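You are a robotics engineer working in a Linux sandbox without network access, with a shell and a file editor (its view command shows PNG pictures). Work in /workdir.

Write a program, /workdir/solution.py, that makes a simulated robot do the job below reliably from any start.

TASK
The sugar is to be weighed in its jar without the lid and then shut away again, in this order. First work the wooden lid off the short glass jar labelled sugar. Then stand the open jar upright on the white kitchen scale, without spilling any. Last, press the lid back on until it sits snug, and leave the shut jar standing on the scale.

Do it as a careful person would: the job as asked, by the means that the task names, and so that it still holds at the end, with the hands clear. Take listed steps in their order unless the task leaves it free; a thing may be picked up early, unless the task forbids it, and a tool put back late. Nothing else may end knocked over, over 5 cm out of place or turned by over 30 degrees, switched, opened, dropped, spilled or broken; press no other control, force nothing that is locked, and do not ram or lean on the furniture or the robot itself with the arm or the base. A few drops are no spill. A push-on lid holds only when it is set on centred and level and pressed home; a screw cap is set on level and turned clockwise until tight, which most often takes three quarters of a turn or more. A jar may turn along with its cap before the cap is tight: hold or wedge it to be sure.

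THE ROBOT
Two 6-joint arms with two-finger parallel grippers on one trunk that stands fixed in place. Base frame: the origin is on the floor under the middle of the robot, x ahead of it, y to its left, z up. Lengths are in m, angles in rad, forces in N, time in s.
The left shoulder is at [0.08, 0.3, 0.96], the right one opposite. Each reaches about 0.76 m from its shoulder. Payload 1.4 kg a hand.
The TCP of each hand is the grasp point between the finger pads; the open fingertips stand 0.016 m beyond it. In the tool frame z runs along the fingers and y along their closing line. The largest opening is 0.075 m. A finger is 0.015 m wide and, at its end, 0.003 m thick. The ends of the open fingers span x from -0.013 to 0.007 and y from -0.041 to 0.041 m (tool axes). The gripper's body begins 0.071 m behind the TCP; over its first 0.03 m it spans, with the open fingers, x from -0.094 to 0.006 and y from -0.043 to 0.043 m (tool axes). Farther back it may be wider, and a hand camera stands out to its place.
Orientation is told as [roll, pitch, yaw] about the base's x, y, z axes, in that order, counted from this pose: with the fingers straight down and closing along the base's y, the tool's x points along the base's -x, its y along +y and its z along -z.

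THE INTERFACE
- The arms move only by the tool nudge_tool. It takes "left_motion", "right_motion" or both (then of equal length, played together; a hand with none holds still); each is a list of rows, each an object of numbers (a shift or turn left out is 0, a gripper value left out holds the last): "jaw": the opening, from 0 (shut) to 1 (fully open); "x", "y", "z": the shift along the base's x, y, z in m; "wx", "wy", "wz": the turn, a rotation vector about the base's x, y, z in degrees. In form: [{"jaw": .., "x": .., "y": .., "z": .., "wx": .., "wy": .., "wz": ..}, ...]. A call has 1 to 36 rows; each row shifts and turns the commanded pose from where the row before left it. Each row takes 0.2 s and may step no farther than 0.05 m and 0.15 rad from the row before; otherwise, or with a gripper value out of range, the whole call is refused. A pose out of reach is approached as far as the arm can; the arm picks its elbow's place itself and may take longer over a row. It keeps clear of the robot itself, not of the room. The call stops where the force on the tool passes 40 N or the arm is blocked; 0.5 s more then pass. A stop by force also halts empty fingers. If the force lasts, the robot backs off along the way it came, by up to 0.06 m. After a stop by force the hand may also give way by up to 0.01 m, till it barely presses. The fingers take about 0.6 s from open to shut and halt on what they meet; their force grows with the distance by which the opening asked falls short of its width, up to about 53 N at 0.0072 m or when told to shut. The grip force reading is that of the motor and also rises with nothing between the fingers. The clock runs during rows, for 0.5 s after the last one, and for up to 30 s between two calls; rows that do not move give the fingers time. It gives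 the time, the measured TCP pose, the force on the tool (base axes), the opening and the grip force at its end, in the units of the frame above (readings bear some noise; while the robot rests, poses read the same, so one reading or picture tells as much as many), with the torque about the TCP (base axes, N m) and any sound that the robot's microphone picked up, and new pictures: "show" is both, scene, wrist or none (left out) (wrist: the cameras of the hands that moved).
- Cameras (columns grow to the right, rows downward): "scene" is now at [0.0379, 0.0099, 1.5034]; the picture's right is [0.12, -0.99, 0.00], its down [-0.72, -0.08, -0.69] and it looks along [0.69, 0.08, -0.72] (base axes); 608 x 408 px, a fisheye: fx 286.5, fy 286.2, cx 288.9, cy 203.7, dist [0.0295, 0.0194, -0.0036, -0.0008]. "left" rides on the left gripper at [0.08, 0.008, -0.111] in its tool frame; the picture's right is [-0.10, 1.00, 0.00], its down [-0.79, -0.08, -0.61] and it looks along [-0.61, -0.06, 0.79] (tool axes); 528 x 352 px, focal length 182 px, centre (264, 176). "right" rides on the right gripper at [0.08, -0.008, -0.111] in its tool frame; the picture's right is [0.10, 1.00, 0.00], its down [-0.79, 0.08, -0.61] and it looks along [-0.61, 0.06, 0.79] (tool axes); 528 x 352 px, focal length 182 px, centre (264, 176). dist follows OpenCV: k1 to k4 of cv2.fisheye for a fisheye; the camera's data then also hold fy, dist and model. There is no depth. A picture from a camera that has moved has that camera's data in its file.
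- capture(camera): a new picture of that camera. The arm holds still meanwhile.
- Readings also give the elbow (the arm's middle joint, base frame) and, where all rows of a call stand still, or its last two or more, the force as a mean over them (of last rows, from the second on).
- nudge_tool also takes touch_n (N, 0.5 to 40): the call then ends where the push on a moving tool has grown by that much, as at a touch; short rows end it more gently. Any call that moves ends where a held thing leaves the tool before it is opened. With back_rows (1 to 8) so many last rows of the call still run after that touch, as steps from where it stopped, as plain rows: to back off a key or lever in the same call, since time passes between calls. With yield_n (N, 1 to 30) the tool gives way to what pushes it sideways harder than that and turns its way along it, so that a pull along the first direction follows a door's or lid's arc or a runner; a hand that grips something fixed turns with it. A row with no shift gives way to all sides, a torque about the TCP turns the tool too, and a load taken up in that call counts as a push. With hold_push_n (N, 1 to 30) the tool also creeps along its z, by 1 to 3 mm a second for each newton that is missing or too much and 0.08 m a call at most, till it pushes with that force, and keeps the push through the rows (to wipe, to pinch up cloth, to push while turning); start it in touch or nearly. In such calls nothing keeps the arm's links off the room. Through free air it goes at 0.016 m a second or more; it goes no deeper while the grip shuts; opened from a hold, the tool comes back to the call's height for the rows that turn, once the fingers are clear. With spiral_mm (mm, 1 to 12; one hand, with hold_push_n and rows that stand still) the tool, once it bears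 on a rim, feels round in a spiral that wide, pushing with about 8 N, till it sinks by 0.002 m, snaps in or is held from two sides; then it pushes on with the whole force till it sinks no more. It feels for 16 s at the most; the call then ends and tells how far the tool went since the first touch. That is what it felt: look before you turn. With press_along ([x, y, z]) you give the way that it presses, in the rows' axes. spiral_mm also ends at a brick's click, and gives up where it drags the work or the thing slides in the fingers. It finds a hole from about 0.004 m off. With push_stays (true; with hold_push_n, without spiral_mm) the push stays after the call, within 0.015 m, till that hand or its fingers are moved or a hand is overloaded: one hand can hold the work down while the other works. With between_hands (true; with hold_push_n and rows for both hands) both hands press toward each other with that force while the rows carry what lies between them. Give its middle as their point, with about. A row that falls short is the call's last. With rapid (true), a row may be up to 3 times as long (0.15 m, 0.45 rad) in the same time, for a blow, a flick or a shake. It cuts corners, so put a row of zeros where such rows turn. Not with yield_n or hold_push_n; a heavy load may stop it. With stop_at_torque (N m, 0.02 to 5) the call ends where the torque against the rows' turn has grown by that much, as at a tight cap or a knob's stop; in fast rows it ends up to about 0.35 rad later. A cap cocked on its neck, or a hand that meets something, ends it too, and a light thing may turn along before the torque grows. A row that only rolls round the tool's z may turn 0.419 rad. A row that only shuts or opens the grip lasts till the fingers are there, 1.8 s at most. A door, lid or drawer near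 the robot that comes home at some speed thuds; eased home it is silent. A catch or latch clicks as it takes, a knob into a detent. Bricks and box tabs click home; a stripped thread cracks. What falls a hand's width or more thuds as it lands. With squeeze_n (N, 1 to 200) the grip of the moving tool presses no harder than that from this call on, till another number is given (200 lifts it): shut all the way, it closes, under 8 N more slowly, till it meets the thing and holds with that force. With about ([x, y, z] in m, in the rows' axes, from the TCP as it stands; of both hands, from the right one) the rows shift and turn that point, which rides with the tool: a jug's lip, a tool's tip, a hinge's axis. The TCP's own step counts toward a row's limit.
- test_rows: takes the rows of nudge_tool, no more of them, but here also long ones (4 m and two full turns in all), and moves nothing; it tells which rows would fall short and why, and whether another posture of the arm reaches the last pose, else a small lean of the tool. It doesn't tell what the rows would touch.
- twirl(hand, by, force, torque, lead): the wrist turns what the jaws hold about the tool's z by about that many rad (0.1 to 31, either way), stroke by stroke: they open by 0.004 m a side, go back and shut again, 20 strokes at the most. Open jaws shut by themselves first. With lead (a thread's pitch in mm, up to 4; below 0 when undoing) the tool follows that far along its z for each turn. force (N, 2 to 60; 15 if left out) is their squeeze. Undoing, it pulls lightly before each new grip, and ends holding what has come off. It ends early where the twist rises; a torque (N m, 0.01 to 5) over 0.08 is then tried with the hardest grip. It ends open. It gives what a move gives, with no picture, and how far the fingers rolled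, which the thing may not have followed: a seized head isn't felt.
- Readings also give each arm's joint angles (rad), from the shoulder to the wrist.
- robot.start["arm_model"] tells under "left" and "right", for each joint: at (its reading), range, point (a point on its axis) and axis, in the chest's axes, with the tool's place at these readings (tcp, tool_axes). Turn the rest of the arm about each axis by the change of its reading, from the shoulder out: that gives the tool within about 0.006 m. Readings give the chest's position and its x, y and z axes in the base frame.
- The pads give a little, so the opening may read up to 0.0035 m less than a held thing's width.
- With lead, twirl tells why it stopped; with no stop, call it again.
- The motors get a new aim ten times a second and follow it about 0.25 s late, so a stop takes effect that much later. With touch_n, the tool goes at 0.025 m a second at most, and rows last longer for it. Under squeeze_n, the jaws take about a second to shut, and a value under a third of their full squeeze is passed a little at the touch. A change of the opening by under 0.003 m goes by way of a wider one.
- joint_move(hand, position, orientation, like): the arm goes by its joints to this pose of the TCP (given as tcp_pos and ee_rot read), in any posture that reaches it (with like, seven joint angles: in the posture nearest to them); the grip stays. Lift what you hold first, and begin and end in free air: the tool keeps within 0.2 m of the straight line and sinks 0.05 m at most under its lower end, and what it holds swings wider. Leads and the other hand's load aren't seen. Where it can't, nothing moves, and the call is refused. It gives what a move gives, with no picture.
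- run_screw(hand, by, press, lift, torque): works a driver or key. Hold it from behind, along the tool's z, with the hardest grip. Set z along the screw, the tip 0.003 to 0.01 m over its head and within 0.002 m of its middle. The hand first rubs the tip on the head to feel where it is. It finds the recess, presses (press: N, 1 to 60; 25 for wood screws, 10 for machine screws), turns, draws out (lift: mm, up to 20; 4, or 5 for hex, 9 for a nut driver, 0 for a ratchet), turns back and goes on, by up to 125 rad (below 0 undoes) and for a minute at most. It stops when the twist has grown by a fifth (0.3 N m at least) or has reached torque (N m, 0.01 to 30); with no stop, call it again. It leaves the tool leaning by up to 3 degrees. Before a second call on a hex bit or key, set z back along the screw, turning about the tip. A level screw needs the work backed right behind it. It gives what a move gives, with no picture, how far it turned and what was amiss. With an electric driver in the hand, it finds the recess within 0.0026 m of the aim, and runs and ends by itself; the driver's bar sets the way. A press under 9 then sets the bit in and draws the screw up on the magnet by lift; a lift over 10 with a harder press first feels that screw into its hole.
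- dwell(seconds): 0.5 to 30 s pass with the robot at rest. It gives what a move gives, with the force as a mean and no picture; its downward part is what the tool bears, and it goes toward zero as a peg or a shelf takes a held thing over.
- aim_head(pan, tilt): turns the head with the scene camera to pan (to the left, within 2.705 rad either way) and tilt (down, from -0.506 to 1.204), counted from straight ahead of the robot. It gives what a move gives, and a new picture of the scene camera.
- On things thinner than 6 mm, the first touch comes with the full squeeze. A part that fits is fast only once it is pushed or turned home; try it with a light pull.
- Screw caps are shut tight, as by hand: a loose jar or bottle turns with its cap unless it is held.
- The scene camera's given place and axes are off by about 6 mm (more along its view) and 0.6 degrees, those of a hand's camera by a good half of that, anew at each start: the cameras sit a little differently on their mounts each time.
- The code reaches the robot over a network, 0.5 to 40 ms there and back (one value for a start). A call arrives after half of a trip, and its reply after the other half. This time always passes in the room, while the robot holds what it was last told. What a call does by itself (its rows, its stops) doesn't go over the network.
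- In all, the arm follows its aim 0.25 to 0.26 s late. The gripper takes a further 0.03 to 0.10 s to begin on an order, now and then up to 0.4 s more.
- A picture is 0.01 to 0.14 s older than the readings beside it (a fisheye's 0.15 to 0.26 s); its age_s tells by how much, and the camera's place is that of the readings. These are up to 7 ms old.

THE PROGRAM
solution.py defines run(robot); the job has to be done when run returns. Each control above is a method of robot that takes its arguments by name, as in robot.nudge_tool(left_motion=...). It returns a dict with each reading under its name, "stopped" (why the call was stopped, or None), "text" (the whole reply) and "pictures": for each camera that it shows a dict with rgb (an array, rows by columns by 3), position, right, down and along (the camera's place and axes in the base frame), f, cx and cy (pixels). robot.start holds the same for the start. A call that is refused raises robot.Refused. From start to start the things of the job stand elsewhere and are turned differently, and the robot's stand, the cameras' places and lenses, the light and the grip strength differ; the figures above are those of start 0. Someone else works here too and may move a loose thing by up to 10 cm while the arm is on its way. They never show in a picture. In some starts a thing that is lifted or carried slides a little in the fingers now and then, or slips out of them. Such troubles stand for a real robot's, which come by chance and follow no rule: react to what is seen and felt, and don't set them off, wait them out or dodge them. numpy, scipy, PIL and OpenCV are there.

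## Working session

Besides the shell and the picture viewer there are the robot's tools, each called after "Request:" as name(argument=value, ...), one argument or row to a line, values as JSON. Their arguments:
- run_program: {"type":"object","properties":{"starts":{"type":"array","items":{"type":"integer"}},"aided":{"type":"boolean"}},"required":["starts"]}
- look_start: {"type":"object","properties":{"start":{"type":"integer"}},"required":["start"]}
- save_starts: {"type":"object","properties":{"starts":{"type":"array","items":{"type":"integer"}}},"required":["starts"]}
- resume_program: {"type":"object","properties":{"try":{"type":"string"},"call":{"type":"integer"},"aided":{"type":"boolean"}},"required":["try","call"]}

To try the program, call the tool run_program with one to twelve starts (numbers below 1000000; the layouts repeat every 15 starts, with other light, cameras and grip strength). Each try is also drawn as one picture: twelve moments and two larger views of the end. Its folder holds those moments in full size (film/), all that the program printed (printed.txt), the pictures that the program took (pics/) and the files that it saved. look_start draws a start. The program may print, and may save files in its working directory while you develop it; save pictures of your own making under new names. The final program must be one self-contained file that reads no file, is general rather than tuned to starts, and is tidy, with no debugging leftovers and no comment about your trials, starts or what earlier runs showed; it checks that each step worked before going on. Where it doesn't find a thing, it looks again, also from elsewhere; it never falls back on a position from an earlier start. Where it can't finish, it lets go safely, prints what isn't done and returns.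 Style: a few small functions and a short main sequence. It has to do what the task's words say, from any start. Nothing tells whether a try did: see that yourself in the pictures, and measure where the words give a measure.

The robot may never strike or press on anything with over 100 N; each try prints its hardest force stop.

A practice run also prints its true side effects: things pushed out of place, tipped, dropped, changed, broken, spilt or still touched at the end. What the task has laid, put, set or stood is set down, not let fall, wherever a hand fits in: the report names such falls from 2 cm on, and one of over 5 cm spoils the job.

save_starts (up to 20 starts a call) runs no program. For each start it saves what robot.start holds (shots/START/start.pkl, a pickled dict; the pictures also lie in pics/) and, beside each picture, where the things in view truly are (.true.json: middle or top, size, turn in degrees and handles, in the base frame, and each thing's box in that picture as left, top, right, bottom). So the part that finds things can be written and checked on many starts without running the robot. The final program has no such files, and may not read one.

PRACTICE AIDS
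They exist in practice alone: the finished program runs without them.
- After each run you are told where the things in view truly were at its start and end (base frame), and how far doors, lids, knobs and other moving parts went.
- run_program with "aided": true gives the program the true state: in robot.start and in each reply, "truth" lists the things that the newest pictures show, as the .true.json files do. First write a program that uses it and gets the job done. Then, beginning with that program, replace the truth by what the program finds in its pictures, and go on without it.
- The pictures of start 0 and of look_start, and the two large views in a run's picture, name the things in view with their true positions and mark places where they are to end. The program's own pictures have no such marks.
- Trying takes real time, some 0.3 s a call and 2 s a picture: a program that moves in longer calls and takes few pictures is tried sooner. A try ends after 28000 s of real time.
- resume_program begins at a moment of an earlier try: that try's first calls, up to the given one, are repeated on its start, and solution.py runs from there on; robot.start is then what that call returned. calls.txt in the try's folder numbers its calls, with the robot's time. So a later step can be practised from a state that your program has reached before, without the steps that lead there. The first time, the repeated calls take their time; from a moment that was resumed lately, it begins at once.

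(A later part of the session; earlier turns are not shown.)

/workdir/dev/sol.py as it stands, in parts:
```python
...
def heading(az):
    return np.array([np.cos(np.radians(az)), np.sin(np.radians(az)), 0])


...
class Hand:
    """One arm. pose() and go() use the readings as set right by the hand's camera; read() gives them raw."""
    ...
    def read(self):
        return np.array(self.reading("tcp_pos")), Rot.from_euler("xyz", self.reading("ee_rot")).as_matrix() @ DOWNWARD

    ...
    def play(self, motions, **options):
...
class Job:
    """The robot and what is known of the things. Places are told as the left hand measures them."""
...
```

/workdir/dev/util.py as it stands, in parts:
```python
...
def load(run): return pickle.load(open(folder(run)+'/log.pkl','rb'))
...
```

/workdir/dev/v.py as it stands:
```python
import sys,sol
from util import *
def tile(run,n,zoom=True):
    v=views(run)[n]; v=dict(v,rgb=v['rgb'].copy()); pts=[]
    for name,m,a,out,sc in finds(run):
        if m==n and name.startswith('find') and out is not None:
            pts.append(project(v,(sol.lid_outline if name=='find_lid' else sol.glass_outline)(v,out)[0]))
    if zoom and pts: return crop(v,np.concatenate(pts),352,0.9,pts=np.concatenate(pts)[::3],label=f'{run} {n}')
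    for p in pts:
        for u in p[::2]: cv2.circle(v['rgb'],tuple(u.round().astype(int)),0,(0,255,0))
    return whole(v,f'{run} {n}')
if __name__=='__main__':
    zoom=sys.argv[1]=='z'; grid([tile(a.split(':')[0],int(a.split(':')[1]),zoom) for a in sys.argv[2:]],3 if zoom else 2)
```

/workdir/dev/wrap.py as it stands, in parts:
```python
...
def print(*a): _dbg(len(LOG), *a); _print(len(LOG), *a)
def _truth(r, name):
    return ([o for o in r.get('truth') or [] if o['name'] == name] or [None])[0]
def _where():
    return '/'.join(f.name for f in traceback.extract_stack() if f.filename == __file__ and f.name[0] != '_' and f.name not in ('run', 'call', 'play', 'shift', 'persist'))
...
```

```bash
cd /workdir/dev; python util.py 025_start21 24 37 | cut -c1-230; echo; python util.py 025_start29 26 35| cut -c1-230; echo; grep -n -v "^       " /workdir/runs/025_start28/debug.txt | cut -c1-260 | tail -45
```

```text
24 bring_to_edge/carry/go l 6 d [11.6 -3.3 56.2] [-2.1 -6.8  0.1] at [686.6 115.1 946.7] th 66.5 lead [12.9 -6.4 52.8] [-2.1 -7.1 -0.5] F [ 3.  -0.1 -5.3] 0.0702 52.6  
25 ing_to_edge/carry/look l 1 d [0. 0. 0.] [0. 0. 0.] at [687.  115.8 946.6] th 66.5 lead [12.5 -7.1 52.9] [-2.1 -7.1 -0.5] F [-2.   1.5 -4.1] 0.0702 53.3  
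26 to_edge/carry/reach/go l 1 d [ 1.2 -0.2  1.8] [-0.1 -0.5  0. ] at [687.2 115.8 946.8] th 66.5 lead [13.5 -7.3 54.5] [-2.3 -7.6 -0.6] F [-2.9  1.1 -4.1] 0.0702 53.2  
27 to_edge/carry/reach/go l 1 d [ 1.1  0.3 10.5] [-0.2 -1.4 -0.1] at [688.9 116.  950.4] th 67.4 lead [12.9 -7.3 61.3] [-2.1 -8.2 -0.4] F [ 6.5 -1.2 -4.4] 0.0702 52.9  
28 to_edge/carry/reach/go l 1 d [-0.6  0.1  6.9] [ 0.1 -0.6  0.2] at [689.4 115.4 956.3] th 67.8 lead [11.8 -6.6 62.3] [-2.2 -8.3 -0.4] F [-0.8  0.8 -6.7] 0.0702 52.5  
29 bring_to_edge/carry/go l 1 d [-1.1  0.7  1. ] [-0.1 -0.1  0. ] at [689.9 115.4 962.6] th 68.6 lead [10.2 -6.  56.9] [-2.1 -7.7 -0.4] F [ 9.7 -2.8 -3.5] 0.0702 53.2  
30 ing_to_edge/carry/look l 1 d [0. 0. 0.] [0. 0. 0.] at [689.9 115.5 962.3] th 68.6 lead [10.2 -6.1 57.2] [-2.1 -7.7 -0.4] F [ 6.5 -2.  -3.2] 0.0702 52.9  
31 to_edge/carry/reach/go l 1 d [-0.7  0.1 -1.1] [-0.1  0.3  0.1] at [689.2 115.6 962.4] th 68.5 lead [10.2 -6.  56. ] [-2.2 -7.4 -0.3] F [ 5.1 -1.3 -3.6] 0.0702 53.2  
32 to_edge/carry/reach/go l 1 d [-1.6  0.6 -6.2] [-0.   1.   0.1] at [688.3 115.6 961.4] th 68.3 lead [ 9.5 -5.4 50.8] [-2.  -6.7 -0.3] F [12.  -3.9 -3.9] 0.0702 53.4  
33 bring_to_edge/carry/go l 3 d [-18.1  -7.   -5.3] [ 0.2  0.7 -2.7] at [669.3 113.5 952.2] th 66.7 lead [ 10.4 -10.3  54.7] [-2.1 -7.7 -1. ] F [ 8.  -2.1 -3.3] 0.0702 52.7  
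34 bring_to_edge/carry/go l 3 d [-16.5 -12.5   3.8] [ 0.2 -1.  -3.4] at [660.3  97.8 990.6] th 72.6 lead [ 2.9 -7.  20. ] [-0.9 -2.8 -1.1] F [ 3.1  0.  -1.2] 0.0715 0.2  
35 rk_lid_off/withdraw/go r 1 d [0. 0. 0.] [0. 0. 0.] at [ 361.4 -360.8 1068.1] th 24.9 lead [-1.3  4.1  5.1] [ 0.4 -0.1  0.6] F [-0.2  0.  -0.6] 0.0746 0.1  
36 back_off/release/relax l 2 d [ -2.6   3.9 -16.7] [0.7 2.7 0.7] at [660.7  98.6 990.6] th 72.6 lead [-0.1 -3.9  3.3] [ 0.  -0.1 -0.6] F [-2.  1.  0.] 0.0677 53.1  
37 hdraw/back_off/release l 3 d [0. 0. 0.] [0. 0. 0.] at [660.7  98.5 990.8] th 72.7 lead [-0.1 -3.8  3.1] [ 0.1 -0.1 -0.5] F [ 0.7 -1.  -0.5] 0.0747 0.1  

26 ing_to_edge/carry/look l 1 d [0. 0. 0.] [0. 0. 0.] at [582.2 101.9 945.2] th 66.5 lead [12.2 -5.4 44.4] [-2.1 -6.4  0.4] F [ 2.3 -0.9 -4.8] 0.0715 54.2  
27 to_edge/carry/reach/go l 1 d [ 0.7 -0.2  1.1] [-0.2 -0.3  0.1] at [582.3 102.  945.3] th 66.6 lead [12.8 -5.7 45.4] [-2.2 -6.6  0.4] F [ 0.  -0.9 -5.2] 0.0715 54.3  
28 to_edge/carry/reach/go l 1 d [-0.3 -0.6 10.5] [-0.3 -0.9 -0.1] at [582.  102.9 951.4] th 66.9 lead [12.8 -7.2 49.8] [-2.4 -7.2  0.2] F [ 4.2 -3.2 -5.1] 0.0715 53.9  
29 bring_to_edge/carry/go l 1 d [-0.  -1.5  4.4] [-0.2 -0.6 -0.3] at [581.8 101.5 954. ] th 67.2 lead [13.  -7.3 51.6] [-2.6 -7.4  0.2] F [-2.8  0.9 -6.2] 0.0715 54.3  
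30 ing_to_edge/carry/look l 1 d [0. 0. 0.] [0. 0. 0.] at [581.9 101.7 954.2] th 67.2 lead [12.9 -7.5 51.4] [-2.6 -7.4  0.2] F [ 0.5 -0.4 -5.2] 0.0715 53.7  
31 to_edge/carry/reach/go l 1 d [ 0.4 -0.2  0.7] [-0.1 -0.2 -0. ] at [582.5 101.6 955.4] th 67.4 lead [12.7 -7.6 50.9] [-2.6 -7.5  0.1] F [-0.6  0.7 -5.7] 0.0715 53.7  
32 bring_to_edge/carry/go l 3 d [ 1.8 -6.2  2.6] [ -0.4  -0.6 -18.7] at [585.9  92.1 979.4] th 71.4 lead [11.1 -4.3 29.5] [-1.2 -5.1 -0.3] F [-1.   0.2 -2.9] 0.0715 54.2  
33 rk_lid_off/withdraw/go r 1 d [0. 0. 0.] [0. 0. 0.] at [ 363.7 -360.5 1067.7] th 24.7 lead [-0.6 -1.8  5.1] [-0.1 -1.  -0.4] F [ 0.6  0.7 -1.4] 0.0752 0.0  
34 back_off/release/relax l 4 d [-11.8   3.4 -28.1] [1.4 5.3 0.6] at [575.5  95.8 957.9] th 67.3 lead [ 9.7 -4.6 22.9] [-1.1 -4.1 -0. ] F [-0.1 -0.6 -0.5] 0.0715 54.1  
35 back_off/release/relax l 3 d [-10.5   3.4 -21.3] [1.4 4.3 0.3] at [570.2  97.1 946.9] th 65.0 lead [ 4.5 -2.5 12.6] [-0.4 -2.2  0.1] F [-0.6  0.  -1.9] 0.0715 54.2  

5:6 look_around left t 11 [ 485.   -19.3 1075.1] az -24 th 47.4 roll 0.3 turn [-0.4 -2.4  0.5] gap 0.0748 [('jar', array([682.,  36., 977.]), 0), ('lid', array([682.,  36., 977.]), 0)]
9:13 work_lid_off/bring_to_edge/grasp/sight left t 22 [588.4  87.6 992.7] az -22 th 67.5 roll -0.1 turn [-0.1 -2.1  0.7] gap 0.0748 [('jar', array([682.,  36., 977.]), 0), ('lid', array([682.,  36., 977.]), 0)]
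11:15 work_lid_off/bring_to_edge/grasp left t 24 [638.9  63.9 956.2] az -22 th 67.7 roll 0.0 turn [-0.  -2.4  0.9] gap 0.0748 [('jar', array([682.,  36., 977.]), 0), ('lid', array([682.,  36., 977.]), 0)]
13:18 work_lid_off/bring_to_edge/grasp left t 27 [671.1  50.1 946.6] az -22 th 67.7 roll 0.0 turn [-0.  -2.4  0.9] gap 0.0748 [('jar', array([682.,  36., 977.]), 0), ('lid', array([682.,  36., 977.]), 0)]
15:22 work_lid_off/bring_to_edge/carry left t 32 [690.3  40.1 950.4] az -23 th 66.9 roll -0.2 turn [ 0.1 -1.9  0.9] gap 0.0704 [('jar', array([680.,  34., 979.]), 1), ('lid', array([681.,  34., 979.]), 1)]
16:28 work_lid_off/bring_to_edge/carry left t 37 [688.8  48.9 957.5] az -23 th 67.6 roll -0.3 turn [ 0.1 -1.9  0.6] gap 0.0704 [('jar', array([678.,  41., 986.]), 0), ('lid', array([679.,  41., 986.]), 0)]
17:33 work_lid_off/bring_to_edge/carry left t 41 [642.7  54.8 958.7] az -40 th 68.3 roll -0.8 turn [ 0.2 -1.8  0.7] gap 0.0704 [('jar', array([633.,  47., 989.]), 1), ('lid', array([632.,  48., 989.]), 1)]
18:51 work_lid_off/grasp/sight right t 61 [ 606.7  -60.  1037.6] az 70 th 76.4 roll -1.0 turn [-1.7 -0.6  0.9] gap 0.075 [('jar', array([627.,  50., 977.]), 0), ('lid', array([627.,  50., 977.]), 0)]
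20:54 work_lid_off/grasp right t 64 [600.7 -10.1 997.3] az 70 th 77.8 roll -0.2 turn [-1.9 -0.9  0.7] gap 0.075 [('jar', array([627.,  50., 977.]), 0), ('lid', array([627.,  51., 977.]), 0)]
22:62 work_lid_off/grasp right t 71 [611.5  23.4 987.4] az 70 th 77.6 roll 0.2 turn [-2.  -0.7  0.8] gap 0.075 [('jar', array([627.,  50., 977.]), 0), ('lid', array([627.,  51., 977.]), 0)]
24:   !! 70 work_lid_off/rock_lid/pulse None ['heard: pop']
26:82 stand_jar_on_scale/grasp/sight left t 97 [551.6 103.5 990.4] az -28 th 79.8 roll -0.5 turn [-0.2 -2.2  1. ] gap 0.0748 [('jar', array([628.,  51., 977.]), 0), ('lid', array([ 670., -275., 1027.]), 2)]
28:85 stand_jar_on_scale/grasp left t 100 [584.9  83.7 959.8] az -28 th 80.3 roll -0.3 turn [-0.4 -2.1  1. ] gap 0.0748 [('jar', array([628.,  51., 977.]), 0), ('lid', array([ 670., -275., 1027.]), 2)]
30:90 stand_jar_on_scale/grasp left t 104 [614.3  66.5 942.6] az -28 th 79.8 roll 0.2 turn [-0.3 -2.2  0.9] gap 0.0748 [('jar', array([628.,  51., 977.]), 0), ('lid', array([ 670., -276., 1027.]), 2)]
32:96 stand_jar_on_scale/carry left t 112 [633.5  55.9 974.9] az -28 th 79.0 roll -0.1 turn [ 0.  -1.9  0.8] gap 0.071 [('jar', array([ 627.,   50., 1006.]), 1), ('lid', array([ 670., -276., 1027.]), 2)]
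33:98 stand_jar_on_scale: the jar has slipped or is caught
35:106 stand_jar_on_scale/grasp/sight left t 123 [ 550.5   83.8 1025.1] az -28 th 80.0 roll 0.1 turn [-0.3 -2.1  0.6] gap 0.0752 [('jar', array([614.,  39., 977.]), 0), ('lid', array([ 670., -276., 1027.]), 2)]
37:108 stand_jar_on_scale/grasp left t 125 [569.   75.1 959.7] az -28 th 80.5 roll 0.2 turn [-0.2 -2.3  0.8] gap 0.0752 [('jar', array([614.,  39., 977.]), 0), ('lid', array([ 670., -276., 1027.]), 2)]
39:111 stand_jar_on_scale/grasp left t 128 [600.6  55.6 945.1] az -28 th 80.0 roll -0.1 turn [-0.3 -2.2  0.9] gap 0.0752 [('jar', array([614.,  39., 977.]), 0), ('lid', array([ 670., -276., 1027.]), 2)]
41:117 stand_jar_on_scale/carry left t 135 [620.8  43.9 976.2] az -28 th 79.1 roll -0.1 turn [-0.1 -1.8  0.9] gap 0.071 [('jar', array([ 614.,   37., 1009.]), 1), ('lid', array([ 671., -276., 1027.]), 2)]
42:119 stand_jar_on_scale: the jar has slipped or is caught
43:126 stand_jar_on_scale/grasp/sight left t 145 [ 539.2   71.3 1028. ] az -28 th 80.3 roll 0.1 turn [-0.4 -2.2  0.6] gap 0.0752 [('jar', array([598.,  32., 977.]), 0), ('lid', array([ 671., -276., 1027.]), 2)]
45:128 stand_jar_on_scale/grasp left t 147 [555.3  63.5 962. ] az -28 th 80.3 roll 0.1 turn [-0.4 -2.2  0.9] gap 0.0752 [('jar', array([598.,  32., 977.]), 0), ('lid', array([ 671., -277., 1027.]), 2)]
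47:133 stand_jar_on_scale/grasp left t 152 [586.8  48.  944.2] az -28 th 79.9 roll 0.0 turn [-0.4 -2.3  1.1] gap 0.0752 [('jar', array([598.,  32., 977.]), 0), ('lid', array([ 671., -277., 1027.]), 2)]
49:139 stand_jar_on_scale/carry left t 159 [607.2  35.6 979.1] az -28 th 79.7 roll 0.1 turn [-0.1 -1.9  1. ] gap 0.0714 [('jar', array([ 600.,   29., 1011.]), 0), ('lid', array([ 671., -277., 1027.]), 2)]
50:149 stand_jar_on_scale/carry left t 169 [676.6 -98.5 981.7] az -28 th 80.0 roll 0.2 turn [-0.3 -2.   0.8] gap 0.0714 [('jar', array([ 669., -105., 1012.]), 0), ('lid', array([ 671., -277., 1027.]), 2)]
51:157 stand_jar_on_scale/sight left t 178 [ 587.7  -49.2 1010.9] az -28 th 80.4 roll -0.2 turn [-0.6 -1.9  0.9] gap 0.075 [('jar', array([ 669., -104.,  995.]), 0), ('lid', array([ 671., -277., 1027.]), 2)]
53:164 press_lid_on/sight right t 187 [ 567.9 -165.8 1041.6] az 34 th 76.8 roll 0.5 turn [-2.4  0.4  0.5] gap 0.0701 [('jar', array([ 669., -104.,  995.]), 0), ('lid', array([ 576., -163., 1029.]), 1)]
55:167 press_lid_on/centre_lid right t 190 [ 628.7 -131.1 1044.5] az 35 th 78.2 roll -0.0 turn [-2.5  0.4  0.5] gap 0.0701 [('jar', array([ 669., -104.,  995.]), 0), ('lid', array([ 637., -128., 1032.]), 0)]
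58:170 press_lid_on/centre_lid right t 194 [ 659.9 -107.4 1031.5] az 35 th 77.4 roll -0.2 turn [-2.7  0.4  0.6] gap 0.0701 [('jar', array([ 669., -104.,  995.]), 0), ('lid', array([ 668., -105., 1019.]), 1)]
61:172 press_lid_on/centre_lid right t 197 [ 660.7 -107.3 1032.2] az 35 th 77.1 roll -0.1 turn [-2.7  0.4  0.5] gap 0.0701 [('jar', array([ 669., -104.,  995.]), 0), ('lid', array([ 669., -104., 1019.]), 1)]
64:176 press_lid_on/centre_lid right t 201 [ 657.  -111.5 1030. ] az 35 th 77.7 roll 0.2 turn [-2.7  0.5  0.7] gap 0.0701 [('jar', array([ 669., -104.,  995.]), 0), ('lid', array([ 665., -106., 1017.]), 1)]
67:180 press_lid_on/centre_lid right t 206 [ 661.2 -109.6 1034.1] az 35 th 78.1 roll 0.1 turn [-2.6  0.4  0.7] gap 0.0701 [('jar', array([ 669., -104.,  995.]), 0), ('lid', array([ 669., -104., 1022.]), 0)]
70:186 press_lid_on/centre_lid right t 211 [ 657.1 -114.  1031.6] az 35 th 77.4 roll -0.0 turn [-2.6  0.5  0.7] gap 0.0701 [('jar', array([ 669., -104.,  995.]), 0), ('lid', array([ 665., -108., 1018.]), 1)]
73:189 press_lid_on: the lid does not line up with the jar
74:194 press_lid_on/sight right t 219 [ 557.5 -148.7 1051.7] az 27 th 78.3 roll -0.6 turn [-2.8  0.6  0.7] gap 0.0701 [('jar', array([ 669., -104.,  995.]), 0), ('lid', array([ 566., -146., 1039.]), 0)]
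76:197 press_lid_on/centre_lid right t 222 [ 626.7 -125.7 1045.8] az 27 th 78.2 roll -0.1 turn [-2.9  0.5  0.8] gap 0.0701 [('jar', array([ 669., -104.,  995.]), 0), ('lid', array([ 635., -123., 1033.]), 0)]
79:200 press_lid_on/centre_lid right t 226 [ 660.  -106.6 1032.4] az 27 th 77.7 roll -0.0 turn [-2.9  0.6  0.8] gap 0.0701 [('jar', array([ 669., -104.,  995.]), 0), ('lid', array([ 669., -105., 1020.]), 0)]
82:   !! 208 press_lid_on/press_lid/pulse None ['heard: snap']
83:213 press_lid_on/sight right t 247 [ 577.5 -165.1 1032.1] az 35 th 78.9 roll 0.3 turn [-2.4  0.4  0.7] gap 0.0751 [('jar', array([ 673., -102.,  995.]), 0), ('lid', array([ 673., -102.,  995.]), 0)]
85:215 Done: the shut jar stands on the scale.
```

```bash
cd /workdir/dev; sed -n 53,82p /workdir/runs/025_start28/debug.txt | cut -c1-200;  python util.py 025_start28 94 104 | cut -c1-230; python v.py z 025_start28:170 025_start28:172 025_start28:176 025_start28:180 025_start28:186 025_start28:200
```

```text
164 press_lid_on/sight right t 187 [ 567.9 -165.8 1041.6] az 34 th 76.8 roll 0.5 turn [-2.4  0.4  0.5] gap 0.0701 [('jar', array([ 669., -104.,  995.]), 0), ('lid', array([ 576., -163., 1029.]), 1)]
       find_glass [ 665.1 -104.8  995.2] 0.63
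167 press_lid_on/centre_lid right t 190 [ 628.7 -131.1 1044.5] az 35 th 78.2 roll -0.0 turn [-2.5  0.4  0.5] gap 0.0701 [('jar', array([ 669., -104.,  995.]), 0), ('lid', array([ 637., -128., 1032.]),
       find_glass [ 664.6 -104.8  995. ] 0.67
       find_lid [ 633.1 -128.  1031.9    0.3   -0.4    0. ] 0.86
170 press_lid_on/centre_lid right t 194 [ 659.9 -107.4 1031.5] az 35 th 77.4 roll -0.2 turn [-2.7  0.4  0.6] gap 0.0701 [('jar', array([ 669., -104.,  995.]), 0), ('lid', array([ 668., -105., 1019.]),
       find_glass [ 664.7 -103.7  995.5] 0.61
       find_lid [ 663.6 -104.6 1018.6   -0.1    0.2   -0. ] 0.72
172 press_lid_on/centre_lid right t 197 [ 660.7 -107.3 1032.2] az 35 th 77.1 roll -0.1 turn [-2.7  0.4  0.5] gap 0.0701 [('jar', array([ 669., -104.,  995.]), 0), ('lid', array([ 669., -104., 1019.]),
       find_glass [ 661.7 -108.2  994.5] 0.63
       find_lid [ 665.  -104.  1019.5   -0.3    0.4   -0. ] 0.72
176 press_lid_on/centre_lid right t 201 [ 657.  -111.5 1030. ] az 35 th 77.7 roll 0.2 turn [-2.7  0.5  0.7] gap 0.0701 [('jar', array([ 669., -104.,  995.]), 0), ('lid', array([ 665., -106., 1017.]), 
       find_glass [ 665.4 -106.5  996.3] 0.66
       find_lid [ 661.4 -108.  1017.1   -0.1    0.1    0. ] 0.72
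180 press_lid_on/centre_lid right t 206 [ 661.2 -109.6 1034.1] az 35 th 78.1 roll 0.1 turn [-2.6  0.4  0.7] gap 0.0701 [('jar', array([ 669., -104.,  995.]), 0), ('lid', array([ 669., -104., 1022.]), 
       find_glass [ 662.3 -110.5  994.2] 0.63
       find_lid [ 665.5 -106.5 1021.4    0.3   -0.4   -0. ] 0.77
186 press_lid_on/centre_lid right t 211 [ 657.1 -114.  1031.6] az 35 th 77.4 roll -0.0 turn [-2.6  0.5  0.7] gap 0.0701 [('jar', array([ 669., -104.,  995.]), 0), ('lid', array([ 665., -108., 1018.]),
       find_glass [ 665.5 -106.5  996.2] 0.64
       find_lid [ 661.2 -111.3 1018.5   -0.1    0.1   -0. ] 0.73
189 press_lid_on: the lid does not line up with the jar
194 press_lid_on/sight right t 219 [ 557.5 -148.7 1051.7] az 27 th 78.3 roll -0.6 turn [-2.8  0.6  0.7] gap 0.0701 [('jar', array([ 669., -104.,  995.]), 0), ('lid', array([ 566., -146., 1039.]), 0)]
       find_glass [ 665.5 -105.5  995.3] 0.60
197 press_lid_on/centre_lid right t 222 [ 626.7 -125.7 1045.8] az 27 th 78.2 roll -0.1 turn [-2.9  0.5  0.8] gap 0.0701 [('jar', array([ 669., -104.,  995.]), 0), ('lid', array([ 635., -123., 1033.]),
       find_glass [ 665.5 -103.7  995.8] 0.58
       find_lid [ 631.6 -122.7 1033.1    0.2   -0.3    0. ] 0.88
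200 press_lid_on/centre_lid right t 226 [ 660.  -106.6 1032.4] az 27 th 77.7 roll -0.0 turn [-2.9  0.6  0.8] gap 0.0701 [('jar', array([ 669., -104.,  995.]), 0), ('lid', array([ 669., -105., 1020.]),
       find_glass [ 664.9 -103.8  995.6] 0.57
       find_lid [ 664.5 -104.2 1019.4    0.1   -0.2    0. ] 0.76
   !! 208 press_lid_on/press_lid/pulse None ['heard: snap']
94 _jar_on_scale/carry/go l 7 d [ 9.5 -4.3 59.8] [-2.8 -6.9 -0.2] at [629.4  52.6 940.1] th 77.2 lead [10.  -4.6 52.9] [-2.9 -6.7  0.2] F [-2.9  1.7 -5.5] 0.071 57.7  
95 _jar_on_scale/carry/go l 4 d [-0.8  1.  30.9] [-0.1 -0.7  0.1] at [628.9  53.1 968.5] th 77.3 lead [ 9.8 -4.1 55.5] [-3.  -7.3  0. ] F [ 1.1 -0.6 -6.5] 0.071 58.0  
96 ar_on_scale/carry/look l 1 d [0. 0. 0.] [0. 0. 0.] at [629.   53.1 968.5] th 77.3 lead [ 9.7 -4.1 55.5] [-3.  -7.3  0. ] F [-0.8  0.5 -6.1] 0.071 58.3  
97 n_scale/carry/reach/go l 1 d [ 0.8 -0.2  1.9] [-0.3 -0.4  0.1] at [630.1  54.2 970.1] th 77.6 lead [ 9.4 -5.4 55.8] [-3.2 -7.5  0. ] F [ 1.  -0.3 -2.6] 0.071 58.0  
98 _jar_on_scale/carry/go l 3 d [  4.7 -19.9   2.9] [-0.3 -0.8 -0.1] at [635.5  33.4 993.4] th 80.3 lead [ 8.6 -4.5 35.4] [-2.7 -5.5  0.1] F [-4.5  2.3 -2.1] 0.071 58.0  
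99 back_off/release/relax l 4 d [ -8.    4.9 -35.8] [2.6 5.6 0.1] at [628.6  37.5 966.1] th 75.4 lead [ 7.5 -3.7 26.9] [-2.1 -4.4  0.1] F [ 0.6 -0.7 -1. ] 0.071 57.9  
100 back_off/release/relax l 3 d [ -6.9   4.1 -27.3] [2.  4.5 0.1] at [621.5  41.9 942.8] th 71.3 lead [ 7.7 -4.  22.9] [-1.8 -3.8  0.2] F [-6.5  2.2 -2.1] 0.071 58.0  
101 back_off/release/relax l 3 d [ -7.1   4.4 -23.3] [1.7 3.8 0. ] at [621.9  42.5 942.3] th 71.1 lead [ 0.2 -0.2  0.1] [-0.2 -0.   0.1] F [-0.6  0.1 -0.4] 0.071 58.5  
102 scale/back_off/release l 3 d [0. 0. 0.] [0. 0. 0.] at [621.8  42.2 942.4] th 71.1 lead [0.3 0.1 0. ] [-0.2 -0.   0.1] F [-2.   0.6 -0.7] 0.0752 0.0  
103 r_on_scale/back_off/go l 4 d [-58.8  31.5   9.6] [0.1 0.1 0.1] at [564.3  70.8 944.4] th 70.3 lead [-1.   3.   7.6] [-0.3 -0.7  0.2] F [ 4.3 -3.   0. ] 0.0752 0.0  
```

View /workdir/view/s.png

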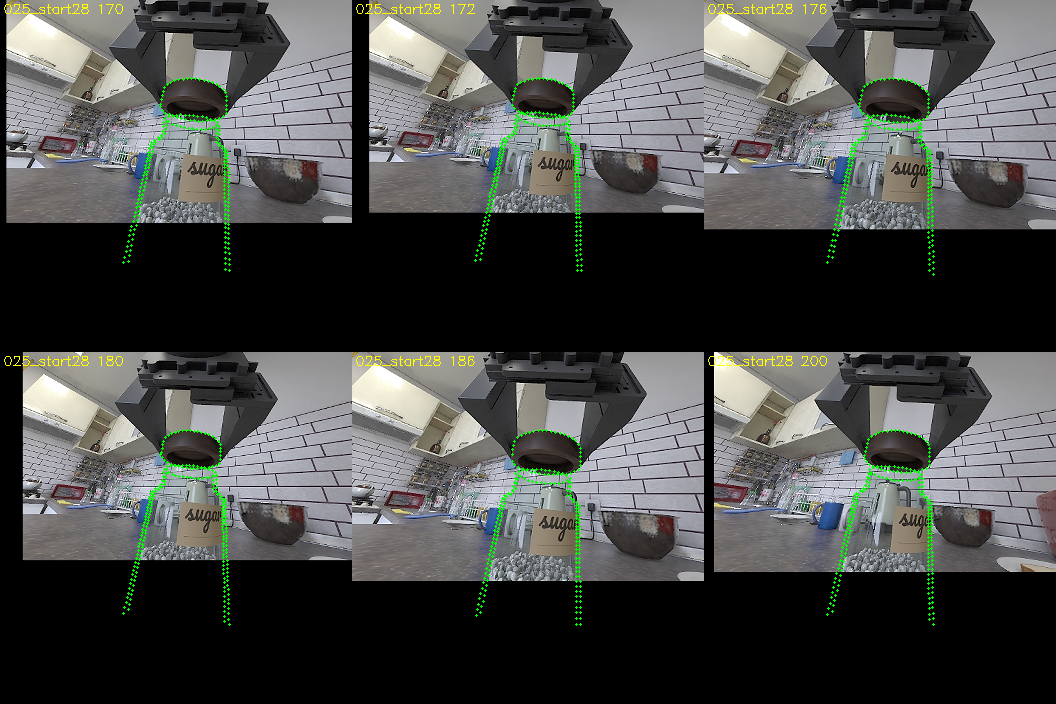

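```bash
cd /workdir/dev; cat t14.py | head -40; ls /workdir/runs | wc -l; for d in /workdir/runs/02[1-5]*; do echo "== $(basename $d): $(grep -v '^  ' $d/printed.txt | grep -v -i 'hardest' | cut -c1-90 | tr '\n' '|' | cut -c1-330)"; done | tail -45
```

```text
from util import *
import os,sys
for d in sorted(glob.glob('/workdir/runs/'+sys.argv[1])):
    run=os.path.basename(d)
    if not os.path.exists(d+'/finds.pkl'): continue
    V=views(run); a=[];b=[]
    for n,v in V.items():
        if v['r'][v['hand']+'_finger_gap']>0.0735: continue
        o=truth(v,'sugar jar lid' if v['hand']=='right' else 'sugar jar')
        if o: (a if v['hand']=='right' else b).append('%d:%.0f/%d'%(n,(o['centre'][2]-v['tcp'][2])*1e3,o['tilt']))
    print(run,'JAR',' '.join(b)); print('            LID',' '.join(a))
66
== 021_start0: 95 Not finished: stopped in row 2 (left hand): the held thing left the tool; the commanded|
== 021_start1: 164 Done.|
== 021_start10: 147 Done.|
== 021_start12: 141 Done.|
== 021_start13: 142 Done.|
== 021_start14: 189 Done.|
== 021_start2: 164 Done.|
== 021_start3: 153 Done.|
== 021_start5: 218 Done.|
== 021_start9: 155 Done.|
== 022_start15: 155 Done.|
== 022_start16: 173 Done.|
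== 022_start17: 158 Done.|
== 022_start18: 82 Not finished: the right hand lost its hold|Traceback (most recent call last):|<run_path>.Trouble: the right hand lost its hold||During handling of the above exception, another exception occurred:||Traceback (most recent call last):|<run_path>.Trouble: stopped in row 1 (right hand): the held thing left the tool; the comma|
== 022_start19: 29 Again: the left hand lost its hold|51 Again: the jar slipped|113 Not finished: stopped in row 2 (right hand): the arm was blocked; the commanded pose i|
== 022_start20: 162 Done.|
== 022_start21: 70 Not finished: the right hand found nothing to grip|
== 022_start22: 27 Again: the jar slipped|170 Not finished: stopped in row 1 (right hand): the arm was blocked; the commanded pose i|
== 022_start23: 147 Done.|
== 022_start24: 144 Not finished: stopped in row 17 (right hand): the arm was blocked; the commanded pose |
== 022_start25: 151 Done.|
== 022_start26: 169 Done.|
== 023_start19: 0 start 0 right [ 560.1  106.7 1017.3] th 83.4 roll -5.5 F [ 2.   0.8 -1. ] T [0.01, -0.1,|0 left 0 left [579.7  98.7 895.2] th 88.6 roll -2.1 F [ 0.5 -0.7  4. ] T [0.18, 0.26, 0.01|1 every row is in reach|2 pull 2 right [ 559.7  107.  1017.5] th 83.4 roll -5.5 F [-0.9  0.  -1.3] T [0.05, -0.12,|2 None|3 pull 3 right [ 560.4  10
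== 024_start0: 76 hold_lid_aside: stopped in row 4 (right hand): the held thing left the tool; the comman|166 Done: the shut jar stands on the scale.|
== 024_start18: 137 Done: the shut jar stands on the scale.|
== 024_start19: 155 Done: the shut jar stands on the scale.|
== 024_start21: 163 press_lid_on: the lid does not sink over the neck|202 press_lid_on: the lid does not sink over the neck|266 press_lid_on: the lid does not sink over the neck|268 press_lid_on: the lid does not lift|270 press_lid_on: the lid does not lift|272 press_lid_on: the lid does not lift|274 press_lid_on: the lid does not lift|278 pres
== 024_start22: 93 stand_jar_on_scale: stopped in row 4 (left hand): the held thing left the tool; the com|180 Done: the shut jar stands on the scale.|
== 024_start24: 31 work_lid_off: the jar has slipped or is caught|62 work_lid_off: the jar has slipped or is caught|218 press_lid_on: the lid does not sink over the neck|281 press_lid_on: the lid does not sink over the neck|283 press_lid_on: the lid does not lift|285 press_lid_on: the lid does not lift|287 press_lid_on: the lid does not lift|28
== 025_start21: 34 work_lid_off: the jar has slipped or is caught|190 Done: the shut jar stands on the scale.|
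== 025_start24: 151 Done: the shut jar stands on the scale.|
== 025_start27: 150 Done: the shut jar stands on the scale.|
== 025_start28: 98 stand_jar_on_scale: the jar has slipped or is caught|119 stand_jar_on_scale: the jar has slipped or is caught|189 press_lid_on: the lid does not line up with the jar|215 Done: the shut jar stands on the scale.|
== 025_start29: 32 work_lid_off: the jar has slipped or is caught|182 Done: the shut jar stands on the scale.|
== 025_start3: 146 Done: the shut jar stands on the scale.|
```

```bash
cd /workdir/dev; cat > mkinj.py <<'EOF'
import sys,json,glob
# usage: mkinj.py start:mode ...   -> practice-only solution with injected faults
table={}
for a in sys.argv[1:]:
    s,m=a.split(':')
    t=json.load(open(glob.glob(f'/workdir/shots/{s}/pics/*scene.true.json')[0]))
    t=t if isinstance(t,list) else t.get('things') or t.get('truth')
    o=[o for o in t if o['name']=='sugar jar'][0]
    table[tuple(round(x,2) for x in o['centre'][:2])]=m
inj='''
_TABLE=%r
_MODE=[None]; _fired=[]
_go=Hand.go
def _go2(s,*a,**k):
    _go(s,*a,**k); w=_where(); m=_MODE[0]
    hit={'mid':'hold_lid_aside/go','park':'hold_lid_aside/go','near':'press_lid_on/sight','over':'press_lid_on/reach'}.get(m)
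    if hit and s.name=='right' and (w+'/go').startswith(hit):
        _fired.append(1)
        if len(_fired)==(2 if m=='park' else 1):
            print('INJECT',m); s.play([{'jaw':1},{},{}]); s.play([{'jaw':0},{},{}])
Hand.go=_go2
_survey=Job.survey
def _survey2(s,what,*a):
    out=_survey(s,what,*a)
    if what=='the jar' and _MODE[0].startswith('move') and not _fired:
        _fired.append(1); out=out+0.09*heading(float(_MODE[0][4:])); print('INJECT',_MODE[0])
    return out
Job.survey=_survey2
_run2=run
def run(robot):
    c=np.array(_truth(robot.start,'sugar jar')['centre'][:2])
    _MODE[0]=_TABLE[min(_TABLE,key=lambda k:np.linalg.norm(c-k))]
    _run2(robot)
'''%table
open('/workdir/solution.py','w').write(open('sol.py').read()+open('wrap.py').read()+inj)
print(table)
EOF
ls /workdir/shots/1 /workdir/shots/1/pics; python mkinj.py 1:mid 2:park 5:near 9:over
```

```text
/workdir/shots/1:
pics
start.pkl

/workdir/shots/1/pics:
000_left.json
000_left.png
000_left.true.json
000_right.json
000_right.png
000_right.true.json
000_scene.json
000_scene.png
000_scene.true.json
{(0.67, 0.19): 'mid', (0.67, 0.07): 'park', (0.62, 0.2): 'near', (0.57, 0.24): 'over'}
```

Request:
run_program(
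  starts=[1,2,5,9],
  aided=true,
)

```text
start 1: the program ran to its end; ended at 343 s after 300 calls; force stops 2, the hardest at 40 N; side effects: none; picture: runs/026_start1/film.png
truly, at the start (base frame, m): sugar jar middle [0.672, 0.193, 0.934], turned 143.0 degrees; kitchen scale pan top [0.68, -0.112, 0.898], turned 0.0 degrees; sugar jar lid middle [0.672, 0.193, 0.987], turned 143.0 degrees; kitchen scale middle [0.68, -0.13, 0.889], turned 0.0 degrees; cutlery drawer middle [0.798, 0.335, 0.743], slid to 0.0 (shut 0.0, open 0.4)
truly, at the end (base frame, m): sugar jar middle [0.682, -0.11, 0.952], turned 106.0 degrees; kitchen scale pan top [0.685, -0.111, 0.898], turned -2.0 degrees; sugar jar lid middle [0.682, -0.11, 1.005], turned 104.0 degrees; kitchen scale middle [0.684, -0.129, 0.889], turned -2.0 degrees; kitchen scale tare button middle [0.737, -0.216, 0.899], slid to -0.0 (shut 0.0, open 0.002)
truly, parts that move: cutlery drawer slides from 0 (shut) to 400 (open) mm: 0 at the start, 0 to 0 on the way, 0 at the end; kitchen scale tare button slides from 0 (shut) to 2 (open) mm: -0 at the start, -0 to -0 on the way, -0 at the end; kettle switch turns from 0 (shut) to 14 (open) degrees: 0 at the start, 0 to 0 on the way, 0 at the end; left food cupboard door turns from 0 (shut) to 95 (open) degrees: 0 at the start, 0 to 0 on the way, 0 at the end; toaster cancel button slides from 0 (shut) to 2 (open) mm: -0 at the start, -0 to -0 on the way, -0 at the end
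73 INJECT mid
74 hold_lid_aside: the right hand has nothing in its grip
99 hold_lid_aside: stopped in row 1 (right hand): the force on the tool passed its limit at 40 N (the readings are from after the stop); the commanded pose is now the measured one
121 hold_lid_aside: stopped in row 1 (right hand): the force on the tool passed its limit at 40 N (the readings are from after the stop); the commanded pose is now the measured one
190 stand_jar_on_scale: the jar has slipped or is caught
209 stand_jar_on_scale: the jar has slipped or is caught
232 stand_jar_on_scale: the jar has slipped or is caught
300 Done: the shut jar stands on the scale.

start 2: the program ran to its end; ended at 209 s after 190 calls; force stops 7, the hardest at 40 N; side effects: none; picture: runs/026_start2/film.png
truly, at the start (base frame, m): sugar jar middle [0.67, 0.072, 0.934], turned -42.0 degrees; kitchen scale pan top [0.63, -0.112, 0.898], turned 0.0 degrees; kitchen scale middle [0.63, -0.13, 0.889], turned 0.0 degrees; sugar jar lid middle [0.67, 0.072, 0.987], turned -42.0 degrees; cutlery drawer middle [0.748, 0.335, 0.743], slid to 0.0 (shut 0.0, open 0.4)
truly, at the end (base frame, m): sugar jar middle [0.572, 0.043, 0.934], turned -57.0 degrees; kitchen scale pan top [0.634, -0.105, 0.898], turned 3.0 degrees; sugar jar lid middle [0.615, -0.279, 0.89], turned -122.0 degrees; kitchen scale middle [0.635, -0.123, 0.889], turned 3.0 degrees
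truly, parts that move: cutlery drawer slides from 0 (shut) to 400 (open) mm: 0 at the start, 0 to 0 on the way, 0 at the end; kettle switch turns from 0 (shut) to 14 (open) degrees: 0 at the start, 0 to 0 on the way, 0 at the end; kitchen scale tare button slides from 0 (shut) to 2 (open) mm: -0 at the start, -0 to -0 on the way, -0 at the end; left food cupboard door turns from 0 (shut) to 95 (open) degrees: 0 at the start, 0 to 0 on the way, 0 at the end
73 INJECT park
74 hold_lid_aside: the right hand has nothing in its grip
99 hold_lid_aside: stopped in row 1 (right hand): the force on the tool passed its limit at 40 N (the readings are from after the stop); the commanded pose is now the measured one
109 hold_lid_aside: stopped in row 3 (right hand): the force on the tool passed its limit at 40 N (the readings are from after the stop); the commanded pose is now the measured one
131 hold_lid_aside: stopped in row 1 (right hand): the force on the tool passed its limit at 40 N (the readings are from after the stop); the commanded pose is now the measured one
140 hold_lid_aside: stopped in row 2 (right hand): the force on the tool passed its limit at 40 N (the readings are from after the stop); the commanded pose is now the measured one
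159 hold_lid_aside: stopped in row 2 (right hand): the force on the tool passed its limit at 40 N (the readings are from after the stop); the commanded pose is now the measured one
168 hold_lid_aside: stopped in row 2 (right hand): the force on the tool passed its limit at 40 N (the readings are from after the stop); the commanded pose is now the measured one
187 hold_lid_aside: stopped in row 2 (right hand): the force on the tool passed its limit at 40 N (the readings are from after the stop); the commanded pose is now the measured one
190 Not done: hold lid aside, stand jar on scale, press lid on, leave jar on scale

start 5: the program ran to its end; ended at 218 s after 195 calls; force stops 0; side effects: jar sugar/cap on the floor; picture: runs/026_start5/film.png
truly, at the start (base frame, m): sugar jar middle [0.619, 0.2, 0.934], turned 13.0 degrees; kitchen scale pan top [0.63, -0.112, 0.898], turned 0.0 degrees; sugar jar lid middle [0.619, 0.2, 0.987], turned 13.0 degrees; kitchen scale middle [0.63, -0.13, 0.889], turned 0.0 degrees; kitchen scale tare button middle [0.685, -0.216, 0.899], slid to -0.0 (shut 0.0, open 0.002); cutlery drawer middle [0.748, 0.335, 0.743], slid to 0.0 (shut 0.0, open 0.4)
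truly, at the end (base frame, m): sugar jar middle [0.624, -0.105, 0.952], turned -17.0 degrees; kitchen scale pan top [0.63, -0.112, 0.898], turned 0.0 degrees; kitchen scale middle [0.63, -0.13, 0.889], turned 0.0 degrees; kitchen scale tare button middle [0.685, -0.216, 0.899], slid to -0.0 (shut 0.0, open 0.002)
truly, parts that move: kitchen scale tare button slides from 0 (shut) to 2 (open) mm: -0 at the start, -0 to -0 on the way, -0 at the end; cutlery drawer slides from 0 (shut) to 400 (open) mm: 0 at the start, 0 to 0 on the way, 0 at the end; kettle switch turns from 0 (shut) to 14 (open) degrees: 0 at the start, 0 to 0 on the way, 0 at the end; toaster browning dial turns from 0 (shut) to 250 (open) degrees: 100 at the start, 100 to 100 on the way, 100 at the end
92 stand_jar_on_scale: the jar has slipped or is caught
111 stand_jar_on_scale: the jar has slipped or is caught
156 INJECT near
157 press_lid_on: the right hand has nothing in its grip
163 press_lid_on: the lid is not to be seen
168 press_lid_on: the lid is not to be seen
173 press_lid_on: the lid is not to be seen
178 press_lid_on: the lid is not to be seen
183 press_lid_on: the lid is not to be seen
188 press_lid_on: the lid is not to be seen
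193 press_lid_on: the lid is not to be seen
195 Not done: press lid on, leave jar on scale

start 9: the program ran to its end; ended at 177 s after 156 calls; force stops 0; side effects: none; picture: runs/026_start9/film.png
truly, at the start (base frame, m): sugar jar middle [0.571, 0.242, 0.934], turned -156.0 degrees; kitchen scale pan top [0.63, -0.062, 0.898], turned 0.0 degrees; sugar jar lid middle [0.571, 0.242, 0.987], turned -156.0 degrees; kitchen scale tare button middle [0.685, -0.166, 0.899], slid to -0.0 (shut 0.0, open 0.002); kitchen scale middle [0.63, -0.08, 0.889], turned 0.0 degrees; cutlery drawer middle [0.748, 0.385, 0.743], slid to 0.0 (shut 0.0, open 0.4)
truly, at the end (base frame, m): sugar jar middle [0.624, -0.057, 0.952], turned 175.0 degrees; kitchen scale pan top [0.63, -0.062, 0.898], turned 0.0 degrees; kitchen scale tare button middle [0.685, -0.166, 0.899], slid to -0.0 (shut 0.0, open 0.002); kitchen scale middle [0.63, -0.08, 0.889], turned 0.0 degrees
truly, parts that move: kitchen scale tare button slides from 0 (shut) to 2 (open) mm: -0 at the start, -0 to -0 on the way, -0 at the end; cutlery drawer slides from 0 (shut) to 400 (open) mm: 0 at the start, 0 to 0 on the way, 0 at the end; kettle switch turns from 0 (shut) to 14 (open) degrees: 0 at the start, 0 to 0 on the way, 0 at the end; toaster browning dial turns from 0 (shut) to 250 (open) degrees: 100 at the start, 100 to 100 on the way, 100 at the end
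117 INJECT over
118 press_lid_on: the right hand has nothing in its grip
124 press_lid_on: the lid is not to be seen
129 press_lid_on: the lid is not to be seen
134 press_lid_on: the lid is not to be seen
139 press_lid_on: the lid is not to be seen
144 press_lid_on: the lid is not to be seen
149 press_lid_on: the lid is not to be seen
154 press_lid_on: the lid is not to be seen
156 Not done: press lid on, leave jar on scale
```

```bash
cd /workdir/dev; sed -i 's/array(\[/[/g' /workdir/runs/026*/debug.txt; awk '/INJECT/{p=1} p' /workdir/runs/026_start2/debug.txt | cut -c1-220 | head -30; python util.py 026_start2 88 110 | cut -c1-200
```

```text
73 INJECT park
   !! 74 hold_lid_aside None ['heard: thud']
74 hold_lid_aside: the right hand has nothing in its grip
       spot_lid [ 518.  -240.   974.7] 0.00
       spot_lid [ 598. -280.  889.] 0.00
       spot_fallen_lid [ 598. -280.  889.] 0.00
83 hold_lid_aside/lift_lid/pick_up_lid/grasp/sight right t 98 [ 471.9 -268.5  973. ] az 5 th 45.9 roll 0.6 turn [-0.7  3.1  0.2] gap 0.075 [('jar', [572.,  43., 977.]), 0), ('lid', [ 615., -279.,  880.]), 0)]
       find_lid [ 602.  -278.5  880.8] 0.73
86 hold_lid_aside/lift_lid/pick_up_lid/grasp right t 102 [ 538.4 -283.   908.4] az 3 th 45.7 roll -0.6 turn [-0.8  3.   0.7] gap 0.075 [('jar', [572.,  43., 977.]), 0), ('lid', [ 615., -279.,  880.]), 0)]
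       find_lid [ 606.3 -280.6  879.6] 0.56
96 hold_lid_aside/lift_lid/pick_up_lid/grasp right t 110 [ 581.5 -284.5  896.3] az 3 th 46.3 roll 0.2 turn [-0.7  2.7 -0.2] gap 0.0747 [('jar', [572.,  43., 977.]), 0), ('lid', [ 615., -279.,  880.]), 0)]
       find_lid [ 605.8 -279.2  877.8] 0.46
   !! 99 hold_lid_aside/lift_lid/pick_up_lid/grasp/reach/go stopped in row 1 (right hand): the force on the tool passed its limit at 40 N (the readings are from after the stop); the commanded pose is now the measured one
99 hold_lid_aside: stopped in row 1 (right hand): the force on the tool passed its limit at 40 N (the readings are from after the stop); the commanded pose is now the measured one
       spot_lid [ 518.  -240.   974.7] 0.00
       spot_lid [ 598. -282.  889.] 0.00
       spot_fallen_lid [ 598. -282.  889.] 0.00
105 hold_lid_aside/lift_lid/pick_up_lid/grasp/sight right t 120 [ 473.6 -274.2  954.5] az 4 th 45.2 roll 0.2 turn [-0.7  3.1  0.2] gap 0.075 [('jar', [572.,  43., 977.]), 0), ('lid', [ 615., -279.,  880.]), 0)]
       find_lid [ 601.1 -279.   881. ] 0.70
108 hold_lid_aside/lift_lid/pick_up_lid/grasp right t 123 [ 535.5 -281.9  901.8] az 3 th 44.6 roll -0.0 turn [-0.7  3.4  0.3] gap 0.075 [('jar', [572.,  43., 977.]), 0), ('lid', [ 615., -279.,  880.]), 0)]
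       find_lid [ 605.8 -282.   878.3] 0.57
   !! 109 hold_lid_aside/lift_lid/pick_up_lid/grasp/reach/go stopped in row 3 (right hand): the force on the tool passed its limit at 40 N (the readings are from after the stop); the commanded pose is now the measured on
109 hold_lid_aside: stopped in row 3 (right hand): the force on the tool passed its limit at 40 N (the readings are from after the stop); the commanded pose is now the measured one
       spot_lid [ 518.  -240.   974.7] 0.00
       spot_lid [ 598. -282.  889.] 0.00
       spot_fallen_lid [ 598. -282.  889.] 0.00
115 hold_lid_aside/lift_lid/pick_up_lid/grasp/sight right t 132 [ 472.1 -279.8  959.2] az 3 th 45.6 roll 0.3 turn [-0.6  3.1  0.3] gap 0.075 [('jar', [572.,  43., 977.]), 0), ('lid', [ 615., -279.,  880.]), 0)]
       find_lid [ 607.  -279.1  879. ] 0.70
118 hold_lid_aside/lift_lid/pick_up_lid/grasp right t 135 [ 545.8 -282.1  907.1] az 3 th 45.7 roll -0.6 turn [-0.9  3.1  0.9] gap 0.075 [('jar', [572.,  43., 977.]), 0), ('lid', [ 615., -279.,  880.]), 0)]
       find_lid [ 606.  -281.1  879.8] 0.56
88 _up_lid/grasp/reach/go r 1 d [-5.4  3.1 -6.9] [ 0.7  1.4 -0.1] at [ 591.8 -283.1  906.1] th 49.4 lead [ -7.    3.6 -10.9] [ 0.7  2.6 -0.4] F [-0.4  0.   2.6] 0.0749 0.1  
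89 _up_lid/grasp/reach/go r 1 d [-4.9  2.  -6.8] [0.3 1.3 0.1] at [ 591.4 -282.3  905.2] th 49.2 lead [-11.5   4.7 -16.9] [0.7 3.7 0.1] F [-1.4 -0.9  3.1] 0.0749 0.1  
90 _up_lid/grasp/reach/go r 1 d [-4.5  1.2 -5.9] [-0.   1.1  0.5] at [ 591.2 -282.   904.4] th 49.3 lead [-15.8   5.6 -22. ] [0.5 4.9 0.5] F [-5.  -1.7  5.1] 0.0747 0.0  
91 _up_lid/grasp/reach/go r 1 d [-4.3  0.9 -5.1] [-0.2  1.2  0.4] at [ 591.1 -281.9  904.4] th 49.3 lead [-20.    6.3 -27.1] [0.2 6.1 0.7] F [ 1.3 -0.8  5.6] 0.0747 0.0  
92 _up_lid/grasp/reach/go r 1 d [-4.2  0.8 -5.1] [-0.2  1.3  0.2] at [ 591.  -281.7  904. ] th 49.2 lead [-24.    6.9 -31.9] [-0.   7.3  0.8] F [ 0.6 -1.7  6.5] 0.0747 0.0  
93 _up_lid/grasp/reach/go r 1 d [-4.1  0.6 -4.7] [-0.2  1.1  0.2] at [ 591.  -281.7  903.9] th 49.1 lead [-28.1   7.5 -36.5] [-0.2  8.3  1.1] F [-2.  -3.1  4.8] 0.0747 0.1  
94 _up_lid/grasp/reach/go r 1 d [-4.1  0.6 -4.6] [-0.2  1.   0.3] at [ 590.9 -281.7  903.8] th 49.1 lead [-32.1   8.  -41.1] [-0.4  9.4  1.3] F [ 0.1 -1.7  5.5] 0.0747 0.1  
95 _up_lid/grasp/reach/go r 1 d [-4.   0.6 -4.5] [-0.2  1.   0.2] at [ 590.7 -281.7  903.4] th 49.1 lead [-35.9   8.6 -45.2] [-0.6 10.4  1.5] F [-3.1 -2.5  6.1] 0.0747 0.1  
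96 pick_up_lid/grasp/look r 1 d [0. 0. 0.] [0. 0. 0.] at [ 590.8 -281.7  903.5] th 49.1 lead [-36.    8.6 -45.3] [-0.6 10.4  1.5] F [-1.4 -2.3  6.3] 0.0747 0.0  
97 _up_lid/grasp/reach/go r 2 d [21.3  4.4 -2.5] [-0.2  0.3  0.8] at [ 593.9 -281.   902.3] th 45.2 lead [-17.7  12.2 -46.6] [0.1 6.8 1.2] F [-10.5  -2.4  13.5] 0.0746 0.0  
98 _up_lid/grasp/reach/go r 1 d [14.4  4.2 -5.6] [ 0.6 -2.5 -0. ] at [ 595.6 -279.8  901.3] th 44.9 lead [ -5.1  15.3 -51.2] [0.6 4.  1.2] F [-19.1  -5.9  16.4] 0.0746 0.0  
99 _up_lid/grasp/reach/go r 1 d [12.7  3.  -4.6] [ 0.5 -2.8 -0.1] at [ 596.2 -282.4  906. ] th 45.1 lead [  7.   20.9 -60.5] [1.2 1.3 1.1] F [ 2.9 -0.4  1.5] 0.075 0.0  stopped in row 1 (right hand): 
100 d/withdraw/back_off/go r 3 d [-47.1  -2.4  10. ] [-0.  0.  0.] at [ 552.4 -283.8  907. ] th 44.9 lead [-3.3 -1.   9. ] [-0.2 -0.2  0.1] F [ 7.3 -0.7 -1.8] 0.075 0.0  
101 ick_up_lid/withdraw/go r 8 d [-177.9  -72.2  157.2] [ 0.1 17.4 -3.3] at [ 371.8 -353.7 1063.3] th 27.2 lead [-0.5 -3.3  9.9] [-0.3 -0.6 -0.1] F [-2.6  2.6 -5.2] 0.075 0.0  
102 ick_up_lid/withdraw/go l 1 d [2.1 3.1 1.8] [0.5 0.4 0. ] at [ 357.6  370.7 1068.7] th 25.0 lead [ 6.8  1.8 -0.7] [ 0.3 -0.2 -0.3] F [-4.9 -1.5 -5.7] 0.0751 0.1  
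104 _up_lid/grasp/sight/go r 6 d [ 111.5   82.4 -110.3] [  0.5 -20.    2.9] at [ 484.4 -272.3  962.6] th 48.4 lead [-1.6 -2.3  0.3] [-0.2  0.6 -0.3] F [ 1.9 -0.8  1.6] 0.075 0.1  
105 p_lid/grasp/sight/look r 1 d [0. 0. 0.] [0. 0. 0.] at [ 484.3 -272.3  962.4] th 48.3 lead [-1.5 -2.3  0.5] [-0.2  0.5 -0.3] F [ 1.1 -0.8  1.4] 0.075 0.1  
106 _up_lid/grasp/reach/go r 5 d [ 64.1  -6.  -50. ] [ 0.  -0.4 -0.4] at [ 542.3 -277.7  910.6] th 47.7 lead [ 4.6 -2.9  2.3] [-0.1 -0.5 -0.1] F [-7.8  0.3  0.8] 0.0749 0.1  
107 _up_lid/grasp/reach/go r 1 d [ 4.6 -2.9  2.3] [-0.1 -0.5 -0.1] at [ 547.1 -280.4  910.2] th 47.9 lead [ 4.4 -3.1  4.9] [ 0.  -0.7 -0.1] F [-5.5  0.4 -0.5] 0.075 0.1  
108 pick_up_lid/grasp/look r 1 d [0. 0. 0.] [0. 0. 0.] at [ 547.2 -280.4  910.3] th 48.0 lead [ 4.3 -3.1  4.8] [ 0.  -0.6 -0.1] F [-5.6  0.   0.7] 0.075 0.0  
109 _up_lid/grasp/reach/go r 3 d [ 40.6  -1.5 -14. ] [-0.1 -0.3 -0.1] at [ 585.1 -283.1  907.3] th 49.0 lead [ 7.  -2.  -6.1] [0.4 0.1 0.1] F [ 2.1 -0.3  1.4] 0.075 0.0  stopped in row 3 (right hand):
110 d/withdraw/back_off/go r 3 d [-50.   -2.2  10. ] [ 0. -0.  0.] at [ 533.7 -285.8  911.6] th 47.9 lead [1.4 0.5 5.7] [-0.  -1.1  0.1] F [ 5.5 -0.2  0.1] 0.075 0.0  
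```

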